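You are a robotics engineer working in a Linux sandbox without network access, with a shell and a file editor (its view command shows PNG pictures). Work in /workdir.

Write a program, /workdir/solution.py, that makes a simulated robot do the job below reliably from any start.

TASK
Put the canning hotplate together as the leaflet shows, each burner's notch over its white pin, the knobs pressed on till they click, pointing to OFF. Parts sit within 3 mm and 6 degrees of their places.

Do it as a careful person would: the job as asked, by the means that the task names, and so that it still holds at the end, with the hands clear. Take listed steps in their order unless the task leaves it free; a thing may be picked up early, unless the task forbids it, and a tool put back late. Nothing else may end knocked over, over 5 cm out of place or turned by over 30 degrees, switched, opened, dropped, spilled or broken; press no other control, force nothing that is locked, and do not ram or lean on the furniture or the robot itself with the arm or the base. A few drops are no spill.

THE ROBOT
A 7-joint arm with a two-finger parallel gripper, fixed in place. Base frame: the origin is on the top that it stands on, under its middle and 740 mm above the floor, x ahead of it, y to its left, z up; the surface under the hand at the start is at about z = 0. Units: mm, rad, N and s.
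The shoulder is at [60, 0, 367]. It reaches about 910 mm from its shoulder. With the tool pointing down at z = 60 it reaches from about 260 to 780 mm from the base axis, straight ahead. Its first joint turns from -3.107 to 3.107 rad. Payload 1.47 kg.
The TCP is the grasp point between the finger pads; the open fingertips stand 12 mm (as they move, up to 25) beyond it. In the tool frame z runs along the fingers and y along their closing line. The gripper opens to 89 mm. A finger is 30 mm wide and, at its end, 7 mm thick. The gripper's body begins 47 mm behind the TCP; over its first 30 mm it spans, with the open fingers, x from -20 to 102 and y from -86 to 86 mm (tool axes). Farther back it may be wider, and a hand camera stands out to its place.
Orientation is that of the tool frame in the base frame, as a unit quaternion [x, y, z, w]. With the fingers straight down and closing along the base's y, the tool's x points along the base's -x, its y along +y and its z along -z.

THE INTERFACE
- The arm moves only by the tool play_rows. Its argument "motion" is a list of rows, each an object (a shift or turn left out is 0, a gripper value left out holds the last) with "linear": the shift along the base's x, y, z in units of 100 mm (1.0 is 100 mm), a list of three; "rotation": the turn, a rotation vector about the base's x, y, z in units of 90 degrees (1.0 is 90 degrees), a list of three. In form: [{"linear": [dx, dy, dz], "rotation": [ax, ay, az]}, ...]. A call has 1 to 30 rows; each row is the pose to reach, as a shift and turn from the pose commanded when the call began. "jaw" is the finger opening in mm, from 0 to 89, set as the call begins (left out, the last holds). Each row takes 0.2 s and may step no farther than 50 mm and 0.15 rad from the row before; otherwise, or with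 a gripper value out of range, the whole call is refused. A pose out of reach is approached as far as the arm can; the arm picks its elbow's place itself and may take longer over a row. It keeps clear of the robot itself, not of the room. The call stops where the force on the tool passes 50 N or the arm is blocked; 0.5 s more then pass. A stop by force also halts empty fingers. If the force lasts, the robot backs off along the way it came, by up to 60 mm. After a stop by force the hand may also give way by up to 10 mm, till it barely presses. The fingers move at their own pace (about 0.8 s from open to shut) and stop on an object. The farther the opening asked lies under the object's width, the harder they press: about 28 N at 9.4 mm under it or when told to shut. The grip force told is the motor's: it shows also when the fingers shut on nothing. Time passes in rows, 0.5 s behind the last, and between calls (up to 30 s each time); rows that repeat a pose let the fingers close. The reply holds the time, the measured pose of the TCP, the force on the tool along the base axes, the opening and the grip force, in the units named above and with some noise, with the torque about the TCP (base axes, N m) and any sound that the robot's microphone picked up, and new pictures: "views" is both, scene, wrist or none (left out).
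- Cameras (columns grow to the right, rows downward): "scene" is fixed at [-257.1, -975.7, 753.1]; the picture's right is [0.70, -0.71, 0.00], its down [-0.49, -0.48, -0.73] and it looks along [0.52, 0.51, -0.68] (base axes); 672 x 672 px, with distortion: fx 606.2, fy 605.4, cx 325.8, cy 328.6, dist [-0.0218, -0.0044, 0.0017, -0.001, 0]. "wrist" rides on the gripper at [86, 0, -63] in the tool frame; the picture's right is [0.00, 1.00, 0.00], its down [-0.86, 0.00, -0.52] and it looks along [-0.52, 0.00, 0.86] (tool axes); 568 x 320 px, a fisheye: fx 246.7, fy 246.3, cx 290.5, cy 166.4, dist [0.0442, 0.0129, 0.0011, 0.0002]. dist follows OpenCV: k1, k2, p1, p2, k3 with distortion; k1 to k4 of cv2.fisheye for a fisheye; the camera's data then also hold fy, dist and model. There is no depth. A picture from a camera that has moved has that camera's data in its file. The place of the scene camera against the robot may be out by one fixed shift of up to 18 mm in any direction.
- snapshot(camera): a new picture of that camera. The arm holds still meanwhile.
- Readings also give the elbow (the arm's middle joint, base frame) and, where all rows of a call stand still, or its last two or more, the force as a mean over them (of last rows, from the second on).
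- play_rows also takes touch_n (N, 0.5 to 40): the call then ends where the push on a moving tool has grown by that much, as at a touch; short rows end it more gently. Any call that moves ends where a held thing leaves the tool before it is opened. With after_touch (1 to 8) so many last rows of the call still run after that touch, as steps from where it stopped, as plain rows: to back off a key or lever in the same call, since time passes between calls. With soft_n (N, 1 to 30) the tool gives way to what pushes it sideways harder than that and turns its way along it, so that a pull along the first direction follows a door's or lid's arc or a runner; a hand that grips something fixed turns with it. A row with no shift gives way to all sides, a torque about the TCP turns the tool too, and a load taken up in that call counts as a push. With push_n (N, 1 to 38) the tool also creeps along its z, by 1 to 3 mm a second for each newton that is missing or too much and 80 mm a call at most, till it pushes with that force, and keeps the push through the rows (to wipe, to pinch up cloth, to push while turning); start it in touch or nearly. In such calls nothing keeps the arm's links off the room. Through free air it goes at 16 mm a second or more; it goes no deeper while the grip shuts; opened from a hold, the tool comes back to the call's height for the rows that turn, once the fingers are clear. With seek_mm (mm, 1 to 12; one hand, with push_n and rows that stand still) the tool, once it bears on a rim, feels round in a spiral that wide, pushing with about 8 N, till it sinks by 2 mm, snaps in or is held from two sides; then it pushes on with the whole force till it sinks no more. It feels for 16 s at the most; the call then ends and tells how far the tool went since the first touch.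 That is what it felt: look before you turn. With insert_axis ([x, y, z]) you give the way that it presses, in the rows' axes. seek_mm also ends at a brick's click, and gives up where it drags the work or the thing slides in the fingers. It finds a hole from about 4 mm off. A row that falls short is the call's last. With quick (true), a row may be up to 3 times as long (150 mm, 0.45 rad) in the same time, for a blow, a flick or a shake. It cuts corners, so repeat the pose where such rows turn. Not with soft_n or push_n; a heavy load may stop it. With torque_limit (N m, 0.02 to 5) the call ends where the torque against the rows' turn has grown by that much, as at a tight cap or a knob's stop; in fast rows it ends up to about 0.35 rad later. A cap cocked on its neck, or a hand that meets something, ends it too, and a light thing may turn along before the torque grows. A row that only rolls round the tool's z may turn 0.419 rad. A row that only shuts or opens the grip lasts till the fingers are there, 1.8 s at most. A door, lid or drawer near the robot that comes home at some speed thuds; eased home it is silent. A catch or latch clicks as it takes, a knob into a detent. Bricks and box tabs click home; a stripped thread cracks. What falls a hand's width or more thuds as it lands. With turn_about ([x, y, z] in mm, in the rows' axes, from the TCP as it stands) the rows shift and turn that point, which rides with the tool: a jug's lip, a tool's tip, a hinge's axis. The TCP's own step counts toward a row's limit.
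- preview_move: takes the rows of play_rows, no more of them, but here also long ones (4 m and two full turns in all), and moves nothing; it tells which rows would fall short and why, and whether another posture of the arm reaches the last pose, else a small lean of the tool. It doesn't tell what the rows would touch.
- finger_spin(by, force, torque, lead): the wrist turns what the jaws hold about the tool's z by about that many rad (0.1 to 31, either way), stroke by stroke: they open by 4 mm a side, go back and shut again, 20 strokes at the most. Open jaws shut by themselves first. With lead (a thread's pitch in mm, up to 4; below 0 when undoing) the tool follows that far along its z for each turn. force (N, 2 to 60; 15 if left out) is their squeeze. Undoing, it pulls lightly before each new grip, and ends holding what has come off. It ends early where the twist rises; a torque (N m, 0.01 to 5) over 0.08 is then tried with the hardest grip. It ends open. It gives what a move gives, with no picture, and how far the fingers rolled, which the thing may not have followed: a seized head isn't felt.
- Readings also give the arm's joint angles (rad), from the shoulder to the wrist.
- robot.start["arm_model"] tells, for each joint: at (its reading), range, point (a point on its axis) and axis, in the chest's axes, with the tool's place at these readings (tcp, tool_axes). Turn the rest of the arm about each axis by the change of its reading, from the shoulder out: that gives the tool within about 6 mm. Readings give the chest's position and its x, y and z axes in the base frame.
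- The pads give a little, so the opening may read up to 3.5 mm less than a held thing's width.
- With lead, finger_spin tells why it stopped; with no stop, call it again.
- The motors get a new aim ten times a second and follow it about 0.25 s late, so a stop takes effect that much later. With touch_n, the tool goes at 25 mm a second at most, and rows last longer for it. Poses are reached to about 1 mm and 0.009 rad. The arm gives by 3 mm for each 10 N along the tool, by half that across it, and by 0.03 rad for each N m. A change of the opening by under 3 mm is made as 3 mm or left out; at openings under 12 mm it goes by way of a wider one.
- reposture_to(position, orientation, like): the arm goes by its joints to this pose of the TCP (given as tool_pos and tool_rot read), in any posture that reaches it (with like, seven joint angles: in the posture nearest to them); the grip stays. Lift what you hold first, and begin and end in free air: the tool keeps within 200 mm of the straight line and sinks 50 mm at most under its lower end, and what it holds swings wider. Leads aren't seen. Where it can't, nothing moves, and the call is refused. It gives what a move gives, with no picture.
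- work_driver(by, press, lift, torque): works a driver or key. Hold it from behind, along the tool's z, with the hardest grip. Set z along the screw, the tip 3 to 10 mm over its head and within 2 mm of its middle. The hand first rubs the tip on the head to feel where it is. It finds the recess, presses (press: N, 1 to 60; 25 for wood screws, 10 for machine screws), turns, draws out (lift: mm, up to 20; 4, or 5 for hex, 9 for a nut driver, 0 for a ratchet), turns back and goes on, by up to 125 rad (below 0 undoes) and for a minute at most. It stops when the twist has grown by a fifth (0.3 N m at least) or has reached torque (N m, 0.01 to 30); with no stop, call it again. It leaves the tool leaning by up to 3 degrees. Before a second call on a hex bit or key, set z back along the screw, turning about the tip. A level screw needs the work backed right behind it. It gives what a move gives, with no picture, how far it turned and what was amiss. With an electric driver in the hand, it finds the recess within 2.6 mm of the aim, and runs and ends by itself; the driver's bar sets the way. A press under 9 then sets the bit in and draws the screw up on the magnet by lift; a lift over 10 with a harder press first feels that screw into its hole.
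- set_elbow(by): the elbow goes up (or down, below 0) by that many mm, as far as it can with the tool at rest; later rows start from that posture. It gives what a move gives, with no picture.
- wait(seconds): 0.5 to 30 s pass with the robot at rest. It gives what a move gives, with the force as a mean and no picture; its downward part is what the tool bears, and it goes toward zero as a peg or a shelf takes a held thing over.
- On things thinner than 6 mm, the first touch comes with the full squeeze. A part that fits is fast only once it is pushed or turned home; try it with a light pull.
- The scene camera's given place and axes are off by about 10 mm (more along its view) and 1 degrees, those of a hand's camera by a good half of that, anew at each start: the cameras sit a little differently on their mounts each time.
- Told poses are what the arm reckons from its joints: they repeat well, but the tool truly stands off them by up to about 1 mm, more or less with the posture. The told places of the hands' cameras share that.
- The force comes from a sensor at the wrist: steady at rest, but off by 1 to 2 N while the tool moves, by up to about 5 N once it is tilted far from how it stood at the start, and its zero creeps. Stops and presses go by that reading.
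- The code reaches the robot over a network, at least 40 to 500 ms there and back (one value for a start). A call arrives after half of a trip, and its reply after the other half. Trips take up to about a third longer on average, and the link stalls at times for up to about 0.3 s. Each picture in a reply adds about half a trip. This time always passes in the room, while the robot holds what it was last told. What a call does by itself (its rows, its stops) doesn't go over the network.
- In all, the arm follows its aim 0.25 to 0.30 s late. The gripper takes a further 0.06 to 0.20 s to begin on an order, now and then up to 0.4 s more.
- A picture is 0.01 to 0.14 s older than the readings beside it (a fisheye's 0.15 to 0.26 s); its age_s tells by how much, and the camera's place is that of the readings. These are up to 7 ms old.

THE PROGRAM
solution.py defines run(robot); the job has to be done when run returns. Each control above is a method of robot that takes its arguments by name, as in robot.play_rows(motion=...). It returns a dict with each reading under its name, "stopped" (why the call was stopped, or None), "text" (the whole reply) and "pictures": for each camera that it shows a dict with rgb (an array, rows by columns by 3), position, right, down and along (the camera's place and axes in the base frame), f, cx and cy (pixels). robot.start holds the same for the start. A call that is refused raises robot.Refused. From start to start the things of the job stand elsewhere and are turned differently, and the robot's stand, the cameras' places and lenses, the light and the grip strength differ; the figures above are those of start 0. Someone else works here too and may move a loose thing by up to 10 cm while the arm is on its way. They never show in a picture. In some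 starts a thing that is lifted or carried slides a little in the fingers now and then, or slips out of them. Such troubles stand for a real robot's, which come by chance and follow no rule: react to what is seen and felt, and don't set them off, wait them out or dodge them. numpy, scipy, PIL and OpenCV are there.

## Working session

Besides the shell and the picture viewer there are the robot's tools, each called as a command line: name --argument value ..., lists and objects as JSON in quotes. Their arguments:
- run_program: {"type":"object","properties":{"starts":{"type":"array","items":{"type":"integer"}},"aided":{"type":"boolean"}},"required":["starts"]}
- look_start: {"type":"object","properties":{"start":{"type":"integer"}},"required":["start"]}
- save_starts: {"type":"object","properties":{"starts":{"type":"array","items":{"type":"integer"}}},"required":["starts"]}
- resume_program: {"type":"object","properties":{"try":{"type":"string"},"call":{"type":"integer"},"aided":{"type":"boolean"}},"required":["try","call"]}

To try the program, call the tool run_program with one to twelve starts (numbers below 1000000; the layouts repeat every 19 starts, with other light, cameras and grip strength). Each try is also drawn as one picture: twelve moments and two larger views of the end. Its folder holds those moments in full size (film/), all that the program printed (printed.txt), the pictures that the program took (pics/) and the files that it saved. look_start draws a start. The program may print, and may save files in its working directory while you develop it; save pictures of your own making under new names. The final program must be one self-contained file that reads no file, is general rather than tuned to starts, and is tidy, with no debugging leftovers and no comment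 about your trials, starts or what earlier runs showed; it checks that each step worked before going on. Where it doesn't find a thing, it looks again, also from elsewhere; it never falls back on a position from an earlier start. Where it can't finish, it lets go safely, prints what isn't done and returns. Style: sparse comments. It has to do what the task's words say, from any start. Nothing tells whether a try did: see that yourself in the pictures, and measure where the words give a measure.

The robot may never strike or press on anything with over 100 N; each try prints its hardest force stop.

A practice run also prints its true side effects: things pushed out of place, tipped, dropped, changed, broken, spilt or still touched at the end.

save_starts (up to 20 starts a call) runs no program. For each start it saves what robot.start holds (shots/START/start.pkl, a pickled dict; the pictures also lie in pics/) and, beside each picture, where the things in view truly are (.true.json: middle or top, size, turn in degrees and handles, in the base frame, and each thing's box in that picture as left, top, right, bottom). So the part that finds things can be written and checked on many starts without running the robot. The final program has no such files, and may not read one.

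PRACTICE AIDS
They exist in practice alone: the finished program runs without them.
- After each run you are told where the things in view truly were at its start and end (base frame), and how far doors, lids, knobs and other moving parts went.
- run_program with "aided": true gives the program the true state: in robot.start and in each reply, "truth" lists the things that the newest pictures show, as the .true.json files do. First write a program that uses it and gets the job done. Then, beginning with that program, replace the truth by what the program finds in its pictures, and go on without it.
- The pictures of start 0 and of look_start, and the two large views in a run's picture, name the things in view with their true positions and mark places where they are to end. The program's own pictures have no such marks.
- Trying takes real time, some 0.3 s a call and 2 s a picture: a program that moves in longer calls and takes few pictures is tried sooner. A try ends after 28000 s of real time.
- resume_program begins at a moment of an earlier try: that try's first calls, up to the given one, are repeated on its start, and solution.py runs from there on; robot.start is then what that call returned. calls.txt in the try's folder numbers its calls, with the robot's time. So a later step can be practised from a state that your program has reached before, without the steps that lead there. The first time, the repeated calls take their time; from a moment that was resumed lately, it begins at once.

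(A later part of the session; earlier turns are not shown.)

run_program --starts '[52,53,54,55]' --aided true

```text
start 52: the program ran to its end; ended at 1272 s after 540 calls; force stops 0; side effects: none; picture: runs/031_start52/film.png
truly, at the start (base frame, mm): canning hotplate middle [270.0, -330.0, 40.0], turned -90.0 degrees; drip ring middle [187.0, 55.0, 16.0], turned -90.0 degrees; large burner head middle [279.0, -568.0, 19.0], turned 75.0 degrees; large burner cap middle [359.0, -78.0, 16.0], turned -117.0 degrees; pan support middle [401.0, 65.0, 28.0], turned -18.0 degrees; drip ring middle [172.0, -708.0, 16.0], turned -126.0 degrees; small burner head middle [274.0, -69.0, 19.0], turned -106.0 degrees; small burner cap middle [415.0, -599.0, 16.0], turned 159.0 degrees; pan support middle [413.0, -740.0, 28.0], turned 131.0 degrees; canning hotplate knob middle [180.0, -80.0, 21.0], turned -50.0 degrees; canning hotplate knob middle [116.0, -585.0, 18.0], turned 128.0 degrees; second burner board middle [275.0, -665.0, 4.0], turned -90.0 degrees; canning hotplate leaflet middle [530.0, -330.0, 133.0], turned -90.0 degrees
truly, at the end (base frame, mm): canning hotplate middle [270.0, -330.0, 40.0], turned -90.0 degrees; drip ring middle [290.0, -244.0, 66.0], turned -164.0 degrees; large burner head middle [290.0, -244.0, 71.0], turned -89.0 degrees; large burner cap middle [359.0, -78.0, 16.0], turned -117.0 degrees; pan support middle [401.0, 66.0, 28.0], turned -18.0 degrees; drip ring middle [290.0, -417.0, 66.0], turned -112.0 degrees; small burner head middle [315.0, -132.0, 22.0], turned -180.0 degrees; small burner cap middle [415.0, -599.0, 16.0], turned 159.0 degrees; pan support middle [413.0, -740.0, 28.0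], turned 131.0 degrees; canning hotplate knob middle [180.0, -80.0, 21.0], turned -50.0 degrees; canning hotplate knob middle [116.0, -585.0, 18.0], turned 128.0 degrees; canning hotplate leaflet middle [530.0, -330.0, 133.0], turned -90.0 degrees; burner board middle [275.0, 5.0, 4.0], turned -90.0 degrees
Trouble: the large burner head has moved
Trouble: the small burner head was not found
Trouble: the small burner head was not found
Trouble: the small burner head was not found
Trouble: the small burner head was not found
Trouble: the small burner head was not found
Trouble: the small burner head was not found
Trouble: the small burner head was not found
Trouble: the small burner head was not found
Not done: the small burner head on the right
Not done: the large burner cap on the left
Not done: the small burner cap on the right
Not done: the pan support on the left
Not done: the pan support on the right
Not done: the knob on the left
Not done: the knob on the right
calls 522 real 1765 cpu 264 sim 1271.8

start 53: the program ran to its end; ended at 505 s after 239 calls; force stops 0; side effects: none; picture: runs/031_start53/film.png
truly, at the start (base frame, mm): canning hotplate middle [274.0, -334.0, 40.0], turned -89.0 degrees; drip ring middle [187.0, 55.0, 16.0], turned -90.0 degrees; large burner head middle [271.0, -606.0, 19.0], turned -151.0 degrees; large burner cap middle [383.0, -64.0, 16.0], turned -76.0 degrees; pan support middle [365.0, 127.0, 28.0], turned -168.0 degrees; drip ring middle [115.0, -695.0, 15.0], turned -4.0 degrees; small burner head middle [289.0, -108.0, 19.0], turned 70.0 degrees; small burner cap middle [379.0, -564.0, 16.0], turned -89.0 degrees; pan support middle [388.0, -755.0, 28.0], turned -39.0 degrees; canning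 hotplate knob middle [180.0, -80.0, 21.0], turned -50.0 degrees; canning hotplate knob middle [68.0, -567.0, 13.0], turned 38.0 degrees
truly, at the end (base frame, mm): canning hotplate middle [274.0, -334.0, 40.0], turned -89.0 degrees; drip ring middle [294.0, -247.0, 66.0], turned -165.0 degrees; large burner head middle [294.0, -248.0, 71.0], turned -90.0 degrees; large burner cap middle [294.0, -248.0, 84.0], turned -115.0 degrees; pan support middle [365.0, 127.0, 28.0], turned -168.0 degrees; drip ring middle [295.0, -420.0, 66.0], turned 26.0 degrees; small burner head middle [295.0, -421.0, 71.0], turned -90.0 degrees; small burner cap middle [456.0, -615.0, 8.0], turned 173.0 degrees; pan support middle [388.0, -755.0, 28.0], turned -39.0 degrees; canning hotplate knob middle [180.0, -80.0, 21.0], turned -50.0 degrees; canning hotplate knob middle [68.0, -567.0, 13.0], turned 38.0 degrees; canning hotplate leaflet middle [530.0, -330.0, 133.0], turned -90.0 degrees; burner board middle [275.0, 5.0, 4.0], turned -90.0 degrees
Trouble: there is no way to set the small burner cap upright
Trouble: there is no way to set the small burner cap upright
Trouble: there is no way to set the small burner cap upright
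Trouble: there is no way to set the small burner cap upright
Trouble: there is no way to set the small burner cap upright
Trouble: there is no way to set the small burner cap upright
Trouble: there is no way to set the small burner cap upright
Trouble: there is no way to set the small burner cap upright
Not done: the small burner cap on the right
Not done: the pan support on the left
Not done: the pan support on the right
Not done: the knob on the left
Not done: the knob on the right
calls 240 real 773 cpu 116 sim 504.6

start 54: the program ran to its end; ended at 1253 s after 518 calls; force stops 0; side effects: none; picture: runs/031_start54/film.png
truly, at the start (base frame, mm): canning hotplate middle [270.0, -330.0, 40.0], turned -90.0 degrees; drip ring middle [187.0, 55.0, 16.0], turned -90.0 degrees; large burner head middle [276.0, -562.0, 19.0], turned 25.0 degrees; large burner cap middle [408.0, -21.0, 16.0], turned -103.0 degrees; pan support middle [412.0, 118.0, 28.0], turned 161.0 degrees; drip ring middle [207.0, -716.0, 16.0], turned 0.0 degrees; small burner head middle [260.0, -65.0, 19.0], turned 149.0 degrees; small burner cap middle [359.0, -586.0, 16.0], turned 26.0 degrees; pan support middle [390.0, -743.0, 28.0], turned -141.0 degrees; canning hotplate knob middle [180.0, -80.0, 21.0], turned -50.0 degrees; canning hotplate knob middle [180.0, -580.0, 21.0], turned -130.0 degrees; second burner board middle [275.0, -665.0, 4.0], turned -90.0 degrees; canning hotplate leaflet middle [530.0, -344.0, 133.0], turned -90.0 degrees
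truly, at the end (base frame, mm): canning hotplate middle [270.0, -330.0, 40.0], turned -90.0 degrees; drip ring middle [290.0, -244.0, 66.0], turned -165.0 degrees; large burner head middle [290.0, -245.0, 71.0], turned -90.0 degrees; large burner cap middle [408.0, -21.0, 16.0], turned -103.0 degrees; pan support middle [412.0, 118.0, 28.0], turned 161.0 degrees; drip ring middle [290.0, -416.0, 66.0], turned 14.0 degrees; small burner head middle [132.0, 62.0, 30.0], turned 138.0 degrees; small burner cap middle [359.0, -586.0, 16.0], turned 26.0 degrees; pan support middle [390.0, -743.0, 28.0], turned -141.0 degrees; canning hotplate knob middle [180.0, -80.0, 21.0], turned -50.0 degrees; canning hotplate knob middle [180.0, -580.0, 21.0], turned -130.0 degrees; canning hotplate leaflet middle [530.0, -344.0, 133.0], turned -90.0 degrees; burner board middle [275.0, 5.0, 4.0], turned -90.0 degrees
Trouble: there is no way to set the small burner head upright
Trouble: there is no way to set the small burner head upright
Trouble: there is no way to set the small burner head upright
Trouble: it is not clear how the small burner head lies
Trouble: the small burner head was not found
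Trouble: the small burner head was not found
Trouble: the small burner head was not found
Trouble: the small burner head was not found
Not done: the small burner head on the right
Not done: the large burner cap on the left
Not done: the small burner cap on the right
Not done: the pan support on the left
Not done: the pan support on the right
Not done: the knob on the left
Not done: the knob on the right
calls 514 real 1828 cpu 274 sim 1253.2

start 55: the program ran to its end; ended at 713 s after 309 calls; force stops 0; side effects: none; picture: runs/031_start55/film.png
truly, at the start (base frame, mm): canning hotplate middle [270.0, -330.0, 40.0], turned -90.0 degrees; drip ring middle [187.0, 55.0, 16.0], turned -90.0 degrees; large burner head middle [257.0, -577.0, 19.0], turned 168.0 degrees; large burner cap middle [367.0, -36.0, 16.0], turned -29.0 degrees; pan support middle [430.0, 95.0, 28.0], turned 0.0 degrees; drip ring middle [167.0, -744.0, 16.0], turned 92.0 degrees; small burner head middle [267.0, -69.0, 19.0], turned 58.0 degrees; small burner cap middle [346.0, -568.0, 16.0], turned 171.0 degrees; pan support middle [347.0, -766.0, 28.0], turned -11.0 degrees; canning hotplate knob middle [180.0, -80.0, 21.0], turned -50.0 degrees; canning hotplate knob middle [32.0, -581.0, 13.0], turned -9.0 degrees
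truly, at the end (base frame, mm): canning hotplate middle [270.0, -330.0, 40.0], turned -90.0 degrees; drip ring middle [290.0, -244.0, 66.0], turned -165.0 degrees; large burner head middle [290.0, -244.0, 71.0], turned -90.0 degrees; large burner cap middle [367.0, -36.0, 16.0], turned -29.0 degrees; pan support middle [430.0, 95.0, 28.0], turned 0.0 degrees; drip ring middle [291.0, -417.0, 66.0], turned 107.0 degrees; small burner head middle [259.0, -138.0, 21.0], turned -179.0 degrees; small burner cap middle [346.0, -568.0, 16.0], turned 171.0 degrees; pan support middle [347.0, -766.0, 28.0], turned -11.0 degrees; canning hotplate knob middle [180.0, -80.0, 21.0], turned -50.0 degrees; canning hotplate knob middle [32.0, -581.0, 13.0], turned -9.0 degrees; canning hotplate leaflet middle [530.0, -330.0, 133.0], turned -90.0 degrees; burner board middle [275.0, 5.0, 4.0], turned -90.0 degrees
Trouble: it is not clear how the small burner head lies
Trouble: the small burner head was not found
Trouble: the small burner head was not found
Trouble: it is not clear how the small burner head lies
Trouble: there is no way to set the small burner head upright
Trouble: it is not clear how the small burner head lies
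Trouble: the small burner head was not found
Trouble: the small burner head was not found
Not done: the small burner head on the right
Not done: the large burner cap on the left
Not done: the small burner cap on the right
Not done: the pan support on the left
Not done: the pan support on the right
Not done: the knob on the left
Not done: the knob on the right
calls 304 real 1007 cpu 167 sim 712.8
```

```bash
cd /workdir; ls; ls dev src; wc -l src/*.py; cat dev/build.sh
```

```text
__pycache__
dev
pics
runs
shots
solution.py
src
start0
dev:
a.png
armlib.py
b.png
ba1.py
base.py
base2.py
base3.py
base4.py
build.sh
c.png
cal17.pkl
cam.py
crop.py
e1.py
e2.py
e3.py
e4.py
e5.py
e6.py
e7.py
f1.py
f2.py
f3.py
f4.py
fall.py
fing.py
h1.py
kin.py
lib.py
log.py
m0.png
m12.png
m18.png
m6.png
mm.py
mont.py
prof.py
resume.py
s.sh
scatter.py
sh.py
src_v1
src_v2
t1.py
t10.py
t11.py
t12.py
t13.py
t14.py
t2.py
t3.py
t4.py
t5.py
t6.py
t7.py
t8.py
t9.py
topple.py
w0.png
w1.png
x1.py
x10.py
x2.py
x3.py
x4.py
x5.py
x6.py
x7.py
x8.py
x9.py
z.png
z2.png

src:
00_head.py
10_geom.py
20_view.py
25_room.py
30_parts.py
40_arm.py
50_find.py
60_job.py
   14 src/00_head.py
   90 src/10_geom.py
  206 src/20_view.py
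   65 src/25_room.py
  344 src/30_parts.py
  182 src/40_arm.py
   61 src/50_find.py
  533 src/60_job.py
 1495 total
#!/bin/bash
cd /workdir
if [ "$1" = final ]; then cat src/*.py | grep -v '# DEV$' > solution.py; else cat src/*.py dev/log.py > solution.py; fi
python3 -m py_compile solution.py && wc -l solution.py
```

```bash
cd /workdir; cat src/60_job.py
```

```text
# ---------------------------------------------------------------- looking round

LEVELS = (0, 8)  # on the table or on a board
Step = namedtuple("Step", "shape side place")  # the place is given in the hotplate's frame


class Item:
    """One of the parts: its pose where known, the views that tell it, and its step once that is done.

    home: where it was first taken up. upset: it has been handled or lost, so it may have fallen over."""

    def __init__(self, shape):
        self.shape, self.T, self.views, self.last_seen, self.step = shape, None, [], None, None
        self.home, self.upset = None, False

    @property
    def middle(self):
        return self.shape.middle(self.T)

    @property
    def level(self):
        return self.shape.foot(self.T)[2]

    @property
    def may_have_fallen(self):
        return self.upset and bool(self.shape.rests)


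class Bench:
    """What is known of the table, and the looking that tells it."""

    def __init__(self, arm, shapes):
        self.arm, self.mount = arm, np.eye(4)
        first = View(arm.reply, self.mount)
        self.camera = inv(first.tool) @ first.told
        self.hotplate, self.plate, self.items = Hotplate(), None, [Item(shape) for shape in shapes]

    def known(self, but=None):
        return [item for item in self.items if item is not but and item.T is not None]

    def placed(self):
        return [item for item in self.items if item.step]

    def obstacles(self, but=None):
        if self.plate is None:
            return STAND + [floor(262)]
        things = [thing for item in self.known(but) for thing in item.shape.bulk(item.T)]
        return STAND + self.hotplate.bulk(self.plate) + things

    def screens(self, but=None):
        """The other things, as far as they may hide something."""
        others = [(item.shape.solids, item.T, .97) for item in self.known(but) if not isinstance(item.shape, Ring)]
        return others + [(self.hotplate.bosses, self.plate, .97)]

    def travel(self, goal):
        if stopped := self.arm.go(goal, hand_points(round(self.arm.width)), self.obstacles()):
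            raise Trouble(f"the arm did not get there ({stopped})")

    def view(self, **options):
        self.arm.hold(views="wrist", **options)
        return View(self.arm.reply, self.mount)

    def look(self, target, span, roll=None, lean=15 * DEG, unlike=()):
        """A picture of the target from about that far off, near that roll and lean, and unlike those views."""
        chain = self.arm.chain
        roll = chain.roll(self.arm.tool) if roll is None else roll
        stands = np.array(list(product(np.arange(-135, 136, 15) * DEG, np.array([-26, -12, 0, 12, 24, 34]) * DEG,
                                       (1, 1.3, 1.7, 2.2))))
        tools = np.array([pose(target) @ hand(chain.azimuth(target) + r, l)
                          @ pose(-apply(self.camera, np.array([0, -.1, 1]) * span * s)) for r, l, s in stands])
        cost = .5 * np.abs(stands[:, 0] - roll) + 5 * (stands[:, 1] - lean) ** 2 + 2.5 * np.log(stands[:, 2])
        cost += chain.strain(tools) + np.maximum(25 - clearance(tools, hand_points(89), self.obstacles()), 0) / 2
        for view in unlike:
            apart = norm(unit((tools @ self.camera)[:, :3, 3] - target) - unit(view.eye - target))
            cost += 2.5 * np.exp(-(apart / .45) ** 2)
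        for _ in range(3):
            best = tools[np.argmin(cost)]
            if cost.min() < 7:
                with suppress(Trouble):
                    self.travel(best)
                    return self.view(jaw=89)
            cost += 4 * (norm(tools[:, :3, 3] - best[:3, 3]) < 50)
        raise Trouble("there is no place to look from")

    def find_plate(self):
        """Finds the hotplate, and learns from it how the camera sits on its mount."""
        if self.plate is not None:
            self.look(self.plate[:3, 3], 400, 0, 24 * DEG)
        chain, self.plate, self.mount = self.arm.chain, None, np.eye(4)
        self.arm.glide(raised(self.arm.tool, max(0, 335 - self.arm.tool[2, 3])), 40)
        here = chain.azimuth(self.arm.tool[:3, 3])
        azimuths = sorted(np.arange(-90, 91, 45) * DEG, key=lambda a: abs(a - here * .7))
        stands = ((260, 0, 24), (200, 105, 24), (260, 90, -26), (260, 0, -26), (200, -75, 24), (260, -120, -26))
        for radius, azimuth in product((440, 600), azimuths):
            with suppress(Trouble):
                view = self.look(chain.base + around(azimuth, radius, 60), 400, 0, 24 * DEG)
                self.plate = find_hotplate(view, self.hotplate)
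                if self.plate is None:
                    continue
                self.plate[2, 3] = Hotplate.HEIGHT
                views = [self.look(self.plate[:3, 3], span, roll * DEG, lean * DEG) for span, roll, lean in stands]
                self.plate, mount, match = calibrate(self.hotplate, self.plate, views)
                say('plate', self.plate[:3, 3], (rotvec(self.plate) / DEG).round(2).tolist(), mount[:3, 3], match)  # DEV
                if match > .7:
                    self.mount = mount
                    for item in self.placed():
                        item.T = self.plate @ item.step.place
                    return
            self.plate = None
        raise Trouble("the hotplate was not found")

    def plate_in(self, view, others=()):
        """The hotplate's pose as this picture has it."""
        plate, match = fit(self.hotplate, self.plate, [view], (1, 1, .7, .1, .1, .2), (4, 3, 2),
                           self.screens() + list(others))
        say('   plate', f'{match:.2f}', offset(self.plate, plate)[:3])  # DEV
        if match < .4 or distance(plate, self.plate) > 3.5:
            raise PlateMoved("the hotplate is not where it was")
        return plate

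    def may_lie(self, T):
        """On the table it cannot be in the hotplate or on the leaflet; higher up it is on the hotplate."""
        x, y, z = apply(inv(self.plate), T[:3, 3])
        if z > -30:
            return -160 < x < 100 and abs(y) < 195
        return not (-140 < x < 80 and abs(y) < 175) and not (x > 150 and abs(y) < 200)

    def refit(self, item, view, T):
        """The view shows the part near T. Its earlier views count too, unless it has moved since."""
        shape, others, views = item.shape, self.screens(item), item.views[-2:] + [view]
        item.views = [view]
        if item.T is not None and distance(item.T, T) < 25:
            joint = shape.settle(T, views, (5, 5, 5, 6, 6, 6), others=others)[0]
            if shape.agreement(joint, view, others) > shape.agreement(T, view, others) - .12:
                T, item.views = joint, views
        item.T, item.last_seen = T, T[:3, 3]

    def note(self, view, middle, half, wanted, levels=LEVELS):
        """Looks for the wanted parts in a picture, and returns those that it shows."""
        shown = []
        for shape in dict.fromkeys(item.shape for item in wanted):
            kin = [item for item in wanted if item.shape is shape]
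            fallen = any(item.may_have_fallen for item in kin)
            guesses = [T for z in levels for T in shape.guesses(view, z, middle, half, fallen) if self.may_lie(T)]
            guesses += [item.T for item in kin if item.T is not None]
            others = [screen for screen in self.screens() if screen[0] is not shape.solids]
            fits = [shape.fallen_fit(T, [view], others) if fallen else shape.first_fit(T, view, others) for T in guesses]
            for T, match in sorted(fits, key=lambda fit: -fit[1]):
                if not kin or match < .7 or shape.colour_share(T, view) < .5:
                    continue
                item = min(kin, key=lambda item: 160 if item.T is None else distance(item.T, T))
                alike = [other for other in self.known(item) if other.shape is shape
                         or (type(other.shape) is type(shape) and (other.step or match < .85))]
                if all(norm(other.middle - shape.middle(T)) > 25 for other in alike):
                    self.refit(item, view, T)
                    kin.remove(item)
                    shown.append(item)
                    say('   sight', shape.name, item.T[:3, 3], f'tilt {tilt(item.T) / DEG:.0f} m {match:.2f} n {len(item.views)}', truth_of(self, item, item.T))  # DEV
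        return shown

    def search(self, enough):
        """Looks over the table for the parts that are missing, from one place after another, till it has enough."""
        missing = [item for item in self.items if item.T is None]
        spots = [item.last_seen for item in missing if item.last_seen is not None]
        levels = LEVELS + (Hotplate.HEIGHT, Hotplate.HEIGHT + 12) * bool(spots)
        spots += list(apply(self.plate, [(x, y, -45) for x, y in (
            (-30, -340), (-30, 340), (-40, 0), (-230, -250), (-230, 250), (60, -480), (60, 480), (-300, 0))]))
        for (roll, span), spot in product(((-45, 380), (70, 280)), spots):
            if enough():
                return
            with suppress(Trouble):
                view = self.look(spot, span, roll * DEG, 24 * DEG)
                self.note(view, spot, 300, [item for item in missing if item.T is None], levels)

    def examine(self, item):
        """Takes a close look at the part, wherever it has got to."""
        for attempt in range(4):
            self.search(lambda: item.T is not None)
            if item.T is None:
                break
            aim = item.middle
            view = self.look(aim, (125 + 1.3 * item.shape.radius) * (1 + attempt / 4), (None, 70 * DEG, -70 * DEG, 0)[attempt])
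            if not self.note(view, aim, 150, [item], LEVELS if item.level < 35 else (item.level,)):
                item.T, item.upset = None, True
            elif norm(item.middle - aim) < 30:
                return
        raise Trouble(f"the {item.shape.name} was not found")

    def study(self, item):
        """Looks at a part from several sides, to tell which way up it lies."""
        views = item.views[-1:]
        for _ in range(2):
            views.append(self.look(item.middle, 125 + 1.3 * item.shape.radius, lean=5 * DEG, unlike=views))
        item.T, match = item.shape.fallen_fit(item.T, views, self.screens(item))
        item.views = views
        say('study', item.shape.name, item.T[:3, 3], f'tilt {tilt(item.T) / DEG:.0f} m {match:.2f}', truth_of(self, item, item.T))  # DEV
        if match < .5:
            item.T = None
            raise Trouble(f"it is not clear how the {item.shape.name} lies")


# ---------------------------------------------------------------- the job

STANDOFF = 40  # the hand comes and goes along its fingers, from this far off
HOVER = 22


class Fitter(Bench):
    """Takes parts up and puts them in their places."""
    load = width = None  # the part in the hand, and its width between the pads
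    held = taken_at = None  # the tool in that part's frame, and where it took the part

    def ease(self, tools, width, obstacles):
        """For each pose of the tool: how hard it is for the arm and how cramped, and the room round the hand."""
        backs = tools @ pose(-UP * STANDOFF)
        strain = np.maximum(self.arm.chain.strain(tools), self.arm.chain.strain(backs))
        fine, points = np.isfinite(strain), hand_points(round(width), round(width) + 14)
        room = np.zeros(len(tools))
        room[fine] = np.minimum(*[clearance(frames[fine], points, obstacles, 10.) for frames in (tools, backs)])
        return strain + np.where(room > .8, ((10 - room) / 6) ** 2 + 4 * (room < 2), np.inf), room

    def plan(self, item, seat):
        """The easiest grip that serves both where the part lies and at its seat, and how it is then seated."""
        shape, chain = item.shape, self.arm.chain
        turns = np.array([spun(2 * np.pi * k / shape.symmetry) for k in range(shape.symmetry)])

        def costs(T, grips):
            tools = (T @ turns @ np.array(grips)[:, None]).reshape(-1, 4, 4)
            cost = self.ease(tools, shape.width, self.obstacles(item))[0]
            return cost.reshape(len(grips), -1), np.array([chain.roll(T) for T in tools]).reshape(len(grips), -1)

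        taking, roll_from = costs(item.T, [grip.entry for grip in shape.grips])
        putting, roll_to = costs(seat, [grip.held for grip in shape.grips])
        total = taking[:, :, None] + putting[:, None] + .15 * np.abs(roll_from[:, :, None] - roll_to[:, None])
        total += np.array([grip.cost for grip in shape.grips])[:, None, None]
        g, k, n = np.unravel_index(np.argmin(total), total.shape)
        say('plan', shape.name, f'cost {total[g, k, n]:.1f} = {shape.grips[g].cost:.1f} + {taking[g, k]:.1f} + {putting[g, n]:.1f}', 'rolls', round(roll_from[g, k] / DEG), round(roll_to[g, n] / DEG), 'lean', round(180 - tilt(shape.grips[g].entry) / DEG))  # DEV
        return (turns[k], shape.grips[g], seat @ turns[n]) if np.isfinite(total[g, k, n]) else None

    def plan_righting(self, item):
        """Where the tool takes a fallen part, and where it lets go: leaning so that the part comes down upright."""
        shape, width, obstacles = item.shape, 2 * item.shape.radius, self.obstacles(item)
        tools, taking = shape.rim_grips(item.T)
        taking += self.ease(tools, width, obstacles)[0] / 2
        leans = np.arange(-24, 89, 8) * DEG
        hands = np.array([hand(0, lean) for lean in leans])
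        parts = hands @ (inv(tools) @ item.T)[:, None]
        part_low = (parts[..., 2, :3] @ shape.points.T).min(-1) + parts[..., 2, 3]
        low = np.minimum(part_low, (hands[:, 2, :3] @ hand_points(width).T).min(-1) - 2)
        tips, drops = np.degrees(np.arccos(np.clip(parts[..., 2, 2], -1, 1))), part_low - low
        on_edge = 12 + np.abs(tips - 86) / 4 + drops / 2  # a disc can be stood on its edge, and then be taken anew
        total = taking[:, None] + leans ** 2 + np.where(tips < 74, (tips / 25) ** 2 + drops / 10, on_edge)
        spots = [other.home for other in self.items if other.home is not None] + [shape.foot(item.T)]
        frames = np.array([pose(at, UP * yaw) for at in spots for yaw in np.arange(0, 360, 15) * DEG])
        crowding = sum(clearance(frames, circle(radius, 12, 24), obstacles) < 3 for radius in (20, 40, 60, 80))
        for k in np.argsort(total.min(0))[:4]:
            g = np.argmin(total[:, k])
            releases = frames @ raised(hands[k], -low[g, k])
            putting = self.ease(releases, width, obstacles)[0] + 2 * crowding
            putting += np.abs(norm(frames[:, :3, 3] - item.middle) - 150) / 300
            if np.isfinite(total[g, k] + putting.min()):
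                n = np.argmin(putting)
                say('righting', f'lean {np.degrees(np.arccos(-tools[g][2, 2])):.0f} -> {leans[k] / DEG:.0f} tilt {tips[g, k]:.0f} drop {drops[g, k]:.0f} cost {taking[g]:.1f} {total[g, k]:.1f} {putting[n]:.1f}', frames[n][:3, 3])  # DEV
                return tools[g], releases[n], frames[n]
        say('no righting', item.middle, len(tools), np.isfinite(taking).sum(), np.isfinite(self.arm.chain.strain(tools)).sum(), self.ease(tools, width, obstacles)[1].max())  # DEV
        raise Trouble(f"there is no way to set the {shape.name} upright")

    def holds(self):
        return abs(self.arm.width - self.width + .5) < 3 and self.arm.reply["grasp_force"] > 8

    def come_up(self, goal, width):
        self.width = width
        self.arm.hold(jaw=width + 14)
        self.travel(goal @ pose(-UP * STANDOFF))

    def grasp(self, item, goal, held):
        arm, near, item.upset = self.arm, goal @ pose(-UP * (STANDOFF - 8)), True
        touched = arm.play(line(arm.tool, near, 5) + line(near, goal, 5) + [goal], touch_n=6)
        for opening in () if touched else (self.width - 1, 0):
            arm.hold(jaw=opening)
        say('shut', arm.width, arm.reply['grasp_force'], touched, offset(goal, arm.tool) * [1, 1, 1, 57, 57, 57], arm.reply['ft_force'])  # DEV
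        if touched or not self.holds():
            self.let_go()
            raise Trouble(f"the {item.shape.name} was not gripped")
        self.load, self.held, self.taken_at, item.T = item, held, goal, None
        self.check_hold(arm.glide(raised(arm.tool, 8 + item.shape.sag), 6))

    def take(self, item, seat):
        """Takes the part up and returns its seat, turned to suit the grip. One that lies badly is only set down anew."""
        shape = item.shape
        plan = None if shape.rests and tilt(item.T) > FALLEN else self.plan(item, seat)
        if plan is None:
            if item.may_have_fallen:
                self.set_upright(item)
            item.upset = True
            raise Trouble(f"the {shape.name} lay so that it could not be fitted")
        turn, grip, seat = plan
        self.come_up(item.T @ turn @ grip.entry, shape.width)
        view, before = self.view(), item.T
        T, match = shape.settle(item.T, [view], (3, 3, 2, 2, 2, 3), others=self.screens(item))
        if match > .5:
            self.refit(item, view, T)
        say('take', shape.name, item.T[:3, 3], f'tilt {tilt(item.T) / DEG:.1f} m {match:.2f} n {len(item.views)} moved', offset(before, item.T) * [1, 1, 1, 57, 57, 57], truth_of(self, item, item.T))  # DEV
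        if match <= .5 or angle(before, item.T) > 20 * DEG:
            raise Trouble(f"the {shape.name} has moved")
        if item.home is None:
            item.home = item.T[:3, 3]
        self.grasp(item, item.T @ turn @ grip.entry, grip.held)
        return seat

    def set_upright(self, item):
        goal, release, spot = self.plan_righting(item)
        self.come_up(goal, 2 * item.shape.radius)
        self.grasp(item, goal, inv(item.T) @ goal)
        self.carry(raised(release, 25))
        self.arm.glide(release, 3, touch_n=4)
        say('release', offset(release, self.arm.tool), self.arm.reply['ft_force'], truth_of(self, item, self.arm.tool @ inv(self.held)))  # DEV
        item.T, item.views, item.last_seen = spot, [], spot[:3, 3]
        self.let_go()

    def let_go(self):
        self.load = None
        self.arm.hold(jaw=float(min(89, max(self.arm.width, self.width) + 12)))
        self.arm.glide(self.arm.tool @ pose(-UP * STANDOFF), 12)

    def check_hold(self, stopped=None):
        item = self.load
        item.last_seen = (self.arm.tool @ inv(self.held))[:3, 3] * (1, 1, 0) + UP * 30
        if not self.holds():
            raise Trouble(f"the {item.shape.name} slipped out of the fingers")
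        if stopped:
            raise Trouble(f"the {item.shape.name} could not be carried ({stopped})")

    def carry(self, tool):
        """Takes the load to that pose of the tool, with room under it in case it sags."""
        arm, shape = self.arm, self.load.shape
        points = apply(inv(self.held), np.vstack([shape.points, shape.points - UP * shape.sag]))
        points = np.vstack([hand_points(round(self.width)), points])
        self.check_hold(arm.go(tool, points, self.obstacles()))

    def in_hand(self, view):
        """The load's pose. It is taken to have slid only where that fits the picture clearly better."""
        shape, T = self.load.shape, view.tool @ inv(self.held)
        pads = view.tool @ pose(UP * (fingertip(shape.width) - 6))
        still, match = shape.settle(T, [view], (1, .5, 1, 1, 1, 1), anchor=pads, reaches=(3, 2, 2))
        if match > .85:
            return still, match
        slides = [pads @ pose(UP * slip, (0, swing * DEG, 0)) @ inv(pads) @ T
                  for slip, swing in product((0, 6), (0, -9, 9, -18, 18, -28, 28, -40, 40))]
        slid, best = max((shape.settle(T, [view], (4, 1, 4, 3, 5, 3), anchor=pads, reaches=(12, 8, 5, 3, 2, 2))
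                          for T in slides), key=lambda fit: fit[1] - angle(fit[0], T) / 5)
        say('   wide', f'{match:.2f} {best:.2f}', offset(T, slid) * [1, 1, 1, 57, 57, 57])  # DEV
        return (slid, best) if best > max(match + .1, .74) else (still, match)

    def line_up(self, seat):
        """Brings the load right over its seat, seeing both in one picture. Returns the seat as seen."""
        arm, item, shape, local = self.arm, self.load, self.load.shape, inv(self.plate) @ seat
        for _ in range(5):
            view = self.view()
            self.check_hold()
            T, match = self.in_hand(view)
            say('hand', f'm {match:.2f}', offset(inv(self.held), inv(view.tool) @ T) * [1, 1, 1, 57, 57, 57], arm.reply['ft_force'], truth_of(self, item, T))  # DEV
            self.held, seat = inv(T) @ view.tool, self.plate_in(view, [(shape.solids, T, 9.)]) @ local
            if match < .33 or self.ease(np.array([seat @ self.held]), self.width, self.obstacles())[1][0] < .5:
                raise Trouble(f"the {shape.name} has slid too far in the fingers")
            hover = raised(seat, shape.drop + HOVER)
            error = offset(hover, T)
            if norm(error[:2]) < 3 and -5 < error[2] < 14 and norm(error[3:]) < 4 * DEG:
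                return seat
            self.check_hold(arm.glide(hover @ self.held, 10))
        raise Trouble(f"the {shape.name} could not be lined up")

    def gap(self, seat):
        return (self.arm.tool @ inv(self.held) - seat)[2, 3]

    def touch_down(self, seat):
        """Lets the load down, slowly for the last part, till it touches."""
        arm, height = self.arm, self.load.shape.drop + 4
        above, below = raised(seat, height) @ self.held, raised(seat, -4) @ self.held
        rows = line(arm.tool, above, 6) + [above]
        stopped = arm.play(rows + line(above, below, max(1, (height + 4) / (29 - len(rows)))), touch_n=2.5)
        say('down', f'gap {self.gap(seat):.1f}', offset(seat, arm.tool @ inv(self.held)) * [1, 1, 1, 57, 57, 57], (stopped or '')[:60], arm.reply['ft_force'], arm.reply['wrist_torque'])  # DEV
        self.check_hold()

    def press(self, target, idle):
        """Brings the downward push to the target in steps, or up to a click. It gives way sideways, down a chamfer."""
        arm, clicks = self.arm, self.arm.clicks
        for _ in range(14 + target // 3):
            *sideways, push = arm.reply["ft_force"] - idle
            if arm.clicks > clicks or (abs(target - push) < 1 + target / 24 and norm(sideways) < 1 + target / 10):
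                break
            arm.play([pose((*np.multiply(sideways, .18), max(-2.2, (push - target) / 4))) @ arm.tool] * 2)
            say('   press', arm.reply['ft_force'] - idle, arm.tool[:3, 3], arm.reply['stopped'])  # DEV

    def lower(self, seat):
        """Lets the load down onto its seat, and tells whether it went home."""
        arm, shape, clicks, idle = self.arm, self.load.shape, self.arm.clicks, np.array(self.arm.reply["ft_force"])
        self.touch_down(seat)
        if self.gap(seat) > shape.drop + 3:
            return False
        if isinstance(shape, Knob):
            arm.hold(10, push_n=37, seek_mm=3, insert_axis=[0, 0, -1])
            say('press', f'gap {self.gap(seat):.1f}', extra(arm.reply))  # DEV
            if arm.clicks == clicks and self.gap(seat) < 3:
                self.press(48, idle)
                self.press(0, idle)
            return arm.clicks > clicks
        if self.gap(seat) >= 2.5:
            self.press(6, idle)
            say('eased', f'gap {self.gap(seat):.1f}')  # DEV
        if self.gap(seat) >= 2.5 and not isinstance(shape, Head):
            arm.hold(5, push_n=8, seek_mm=3, insert_axis=[0, 0, -1])
            say('seek', f'gap {self.gap(seat):.1f}', extra(arm.reply))  # DEV
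        return self.gap(seat) < 2.5

    def put_back(self):
        """Sets the load down where it was taken or, failing that, right under the hand."""
        arm, item, shape = self.arm, self.load, self.load.shape
        with suppress(Trouble):
            self.check_hold(arm.glide(raised(arm.tool, 15), 8))
            self.carry(raised(self.taken_at, 12 + shape.sag))
        for _ in range(4):
            if not self.holds() or arm.glide(raised(arm.tool, -70), 3, touch_n=8):
                break
        item.last_seen = (arm.tool @ inv(self.held))[:3, 3]

    def sits(self, item, seat, view):
        """Whether the part is on its seat, by this view and, if need be, by others."""
        shape, views = item.shape, [view]
        for roll in (70 * DEG, -70 * DEG, None):
            seat_seen = self.plate_in(views[-1]) @ inv(self.plate) @ seat
            T, match = shape.settle(seat_seen, views[-2:], (2, 2, 1.5, 2, 2, 3), others=self.screens(item))
            error = offset(seat_seen, T)
            say('sits', shape.name, f'm {match:.2f}', error * [1, 1, 1, 57, 57, 57], truth_of(self, item, T))  # DEV
            if match > .55 and norm(error[:3]) < 2.7 and norm(error[3:]) < 5.5 * DEG:
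                return True
            if roll is not None:
                views.append(self.look(seat[:3, 3], 140 + 1.3 * shape.radius, roll, 0))
        return False

    def install(self, step):
        shape, seat = step.shape, self.plate @ step.place
        loose = [item for item in self.items if item.shape is shape and not item.step]
        item = min(loose, key=lambda item: np.inf if item.last_seen is None else norm(item.last_seen - seat[:3, 3]))
        self.examine(item)
        if item.may_have_fallen:
            self.study(item)
        if distance(item.T, seat) < 4 and tilt(item.T) < FALLEN and not isinstance(shape, Knob) and self.sits(item, seat, item.views[-1]):
            item.step = step
            return
        seat = self.take(item, seat)
        self.carry(raised(seat, shape.drop + HOVER + shape.sag) @ self.held)
        for _ in range(3):
            seat = self.line_up(seat)
            if self.lower(seat):
                break
            self.check_hold(self.arm.glide(raised(seat, shape.drop + HOVER) @ self.held, 6))
        else:
            raise Trouble(f"the {shape.name} would not go home")
        item.T, item.views, item.last_seen = seat, [], seat[:3, 3]
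        self.let_go()
        if not self.sits(item, seat, self.view()):
            raise Trouble(f"the {shape.name} does not sit right")
        item.step = step

    def review(self):
        """Looks again at the topmost part of each stack; one that is off its seat counts as loose again."""
        for item in reversed(self.placed()):
            seat = self.plate @ item.step.place
            stack = [other for other in self.placed() if norm((other.step.place - item.step.place)[:2, 3]) < 1]
            if item is stack[-1] and not self.sits(item, seat, self.look(seat[:3, 3], 140 + 1.3 * item.shape.radius)):
                say('REVIEW FAILED', item.shape.name)  # DEV
                item.step = None

    def free_hand(self):
        if self.load is not None:
            if self.holds():
                self.put_back()
            self.let_go()

    def left_of(self, steps):
        return [step for step in steps if not any(item.step is step for item in self.items)]

    def assemble(self, steps):
        """Works through the steps. After a mishap with a part, and at the end, it goes over what is in place."""
        lost, unsure, failures = True, False, 0
        for _ in range(60):
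            try:
                self.free_hand()
                if lost:
                    self.find_plate()
                    lost = False
                    self.search(lambda: len(self.known()) == len(steps))
                if unsure:
                    self.review()
                    unsure = False
                if not self.left_of(steps):
                    return
                self.install(self.left_of(steps)[0])
                unsure, failures = not self.left_of(steps), 0
            except Trouble as trouble:
                print(f"Trouble: {trouble}")
                say('TROUBLE', trouble)  # DEV
                lost |= isinstance(trouble, PlateMoved)
                unsure |= self.load is not None
                failures += 1
                if failures == 8:
                    return


def leaflet_steps():
    ring, support, knob, seats = Ring(), Support(), Knob(), Hotplate.seats
    layers = [((ring, ring), seats, 0, 0),
              ((Head("large", 28), Head("small", 22)), seats, 2, np.pi),
              ((Cap("large", 29), Cap("small", 23)), seats, 18, 0),
              ((support, support), seats, 0, 0),
              ((knob, knob), Hotplate.stems, 2, 0)]
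    return [Step(shape, side, upright(x, y, height, yaw)) for shapes, places, height, yaw in layers
            for shape, side, (x, y, _) in zip(shapes, ("left", "right"), places)]


def run(robot):
    steps = leaflet_steps()
    fitter = Fitter(Arm(robot), [step.shape for step in steps])
    fitter.assemble(steps)
    fitter.free_hand()
    with suppress(Trouble):
        if fitter.plate is not None:
            fitter.look(fitter.plate[:3, 3], 300, 0, 24 * DEG)
    for step in fitter.left_of(steps):
        print(f"Not done: the {step.shape.name} on the {step.side}")
```

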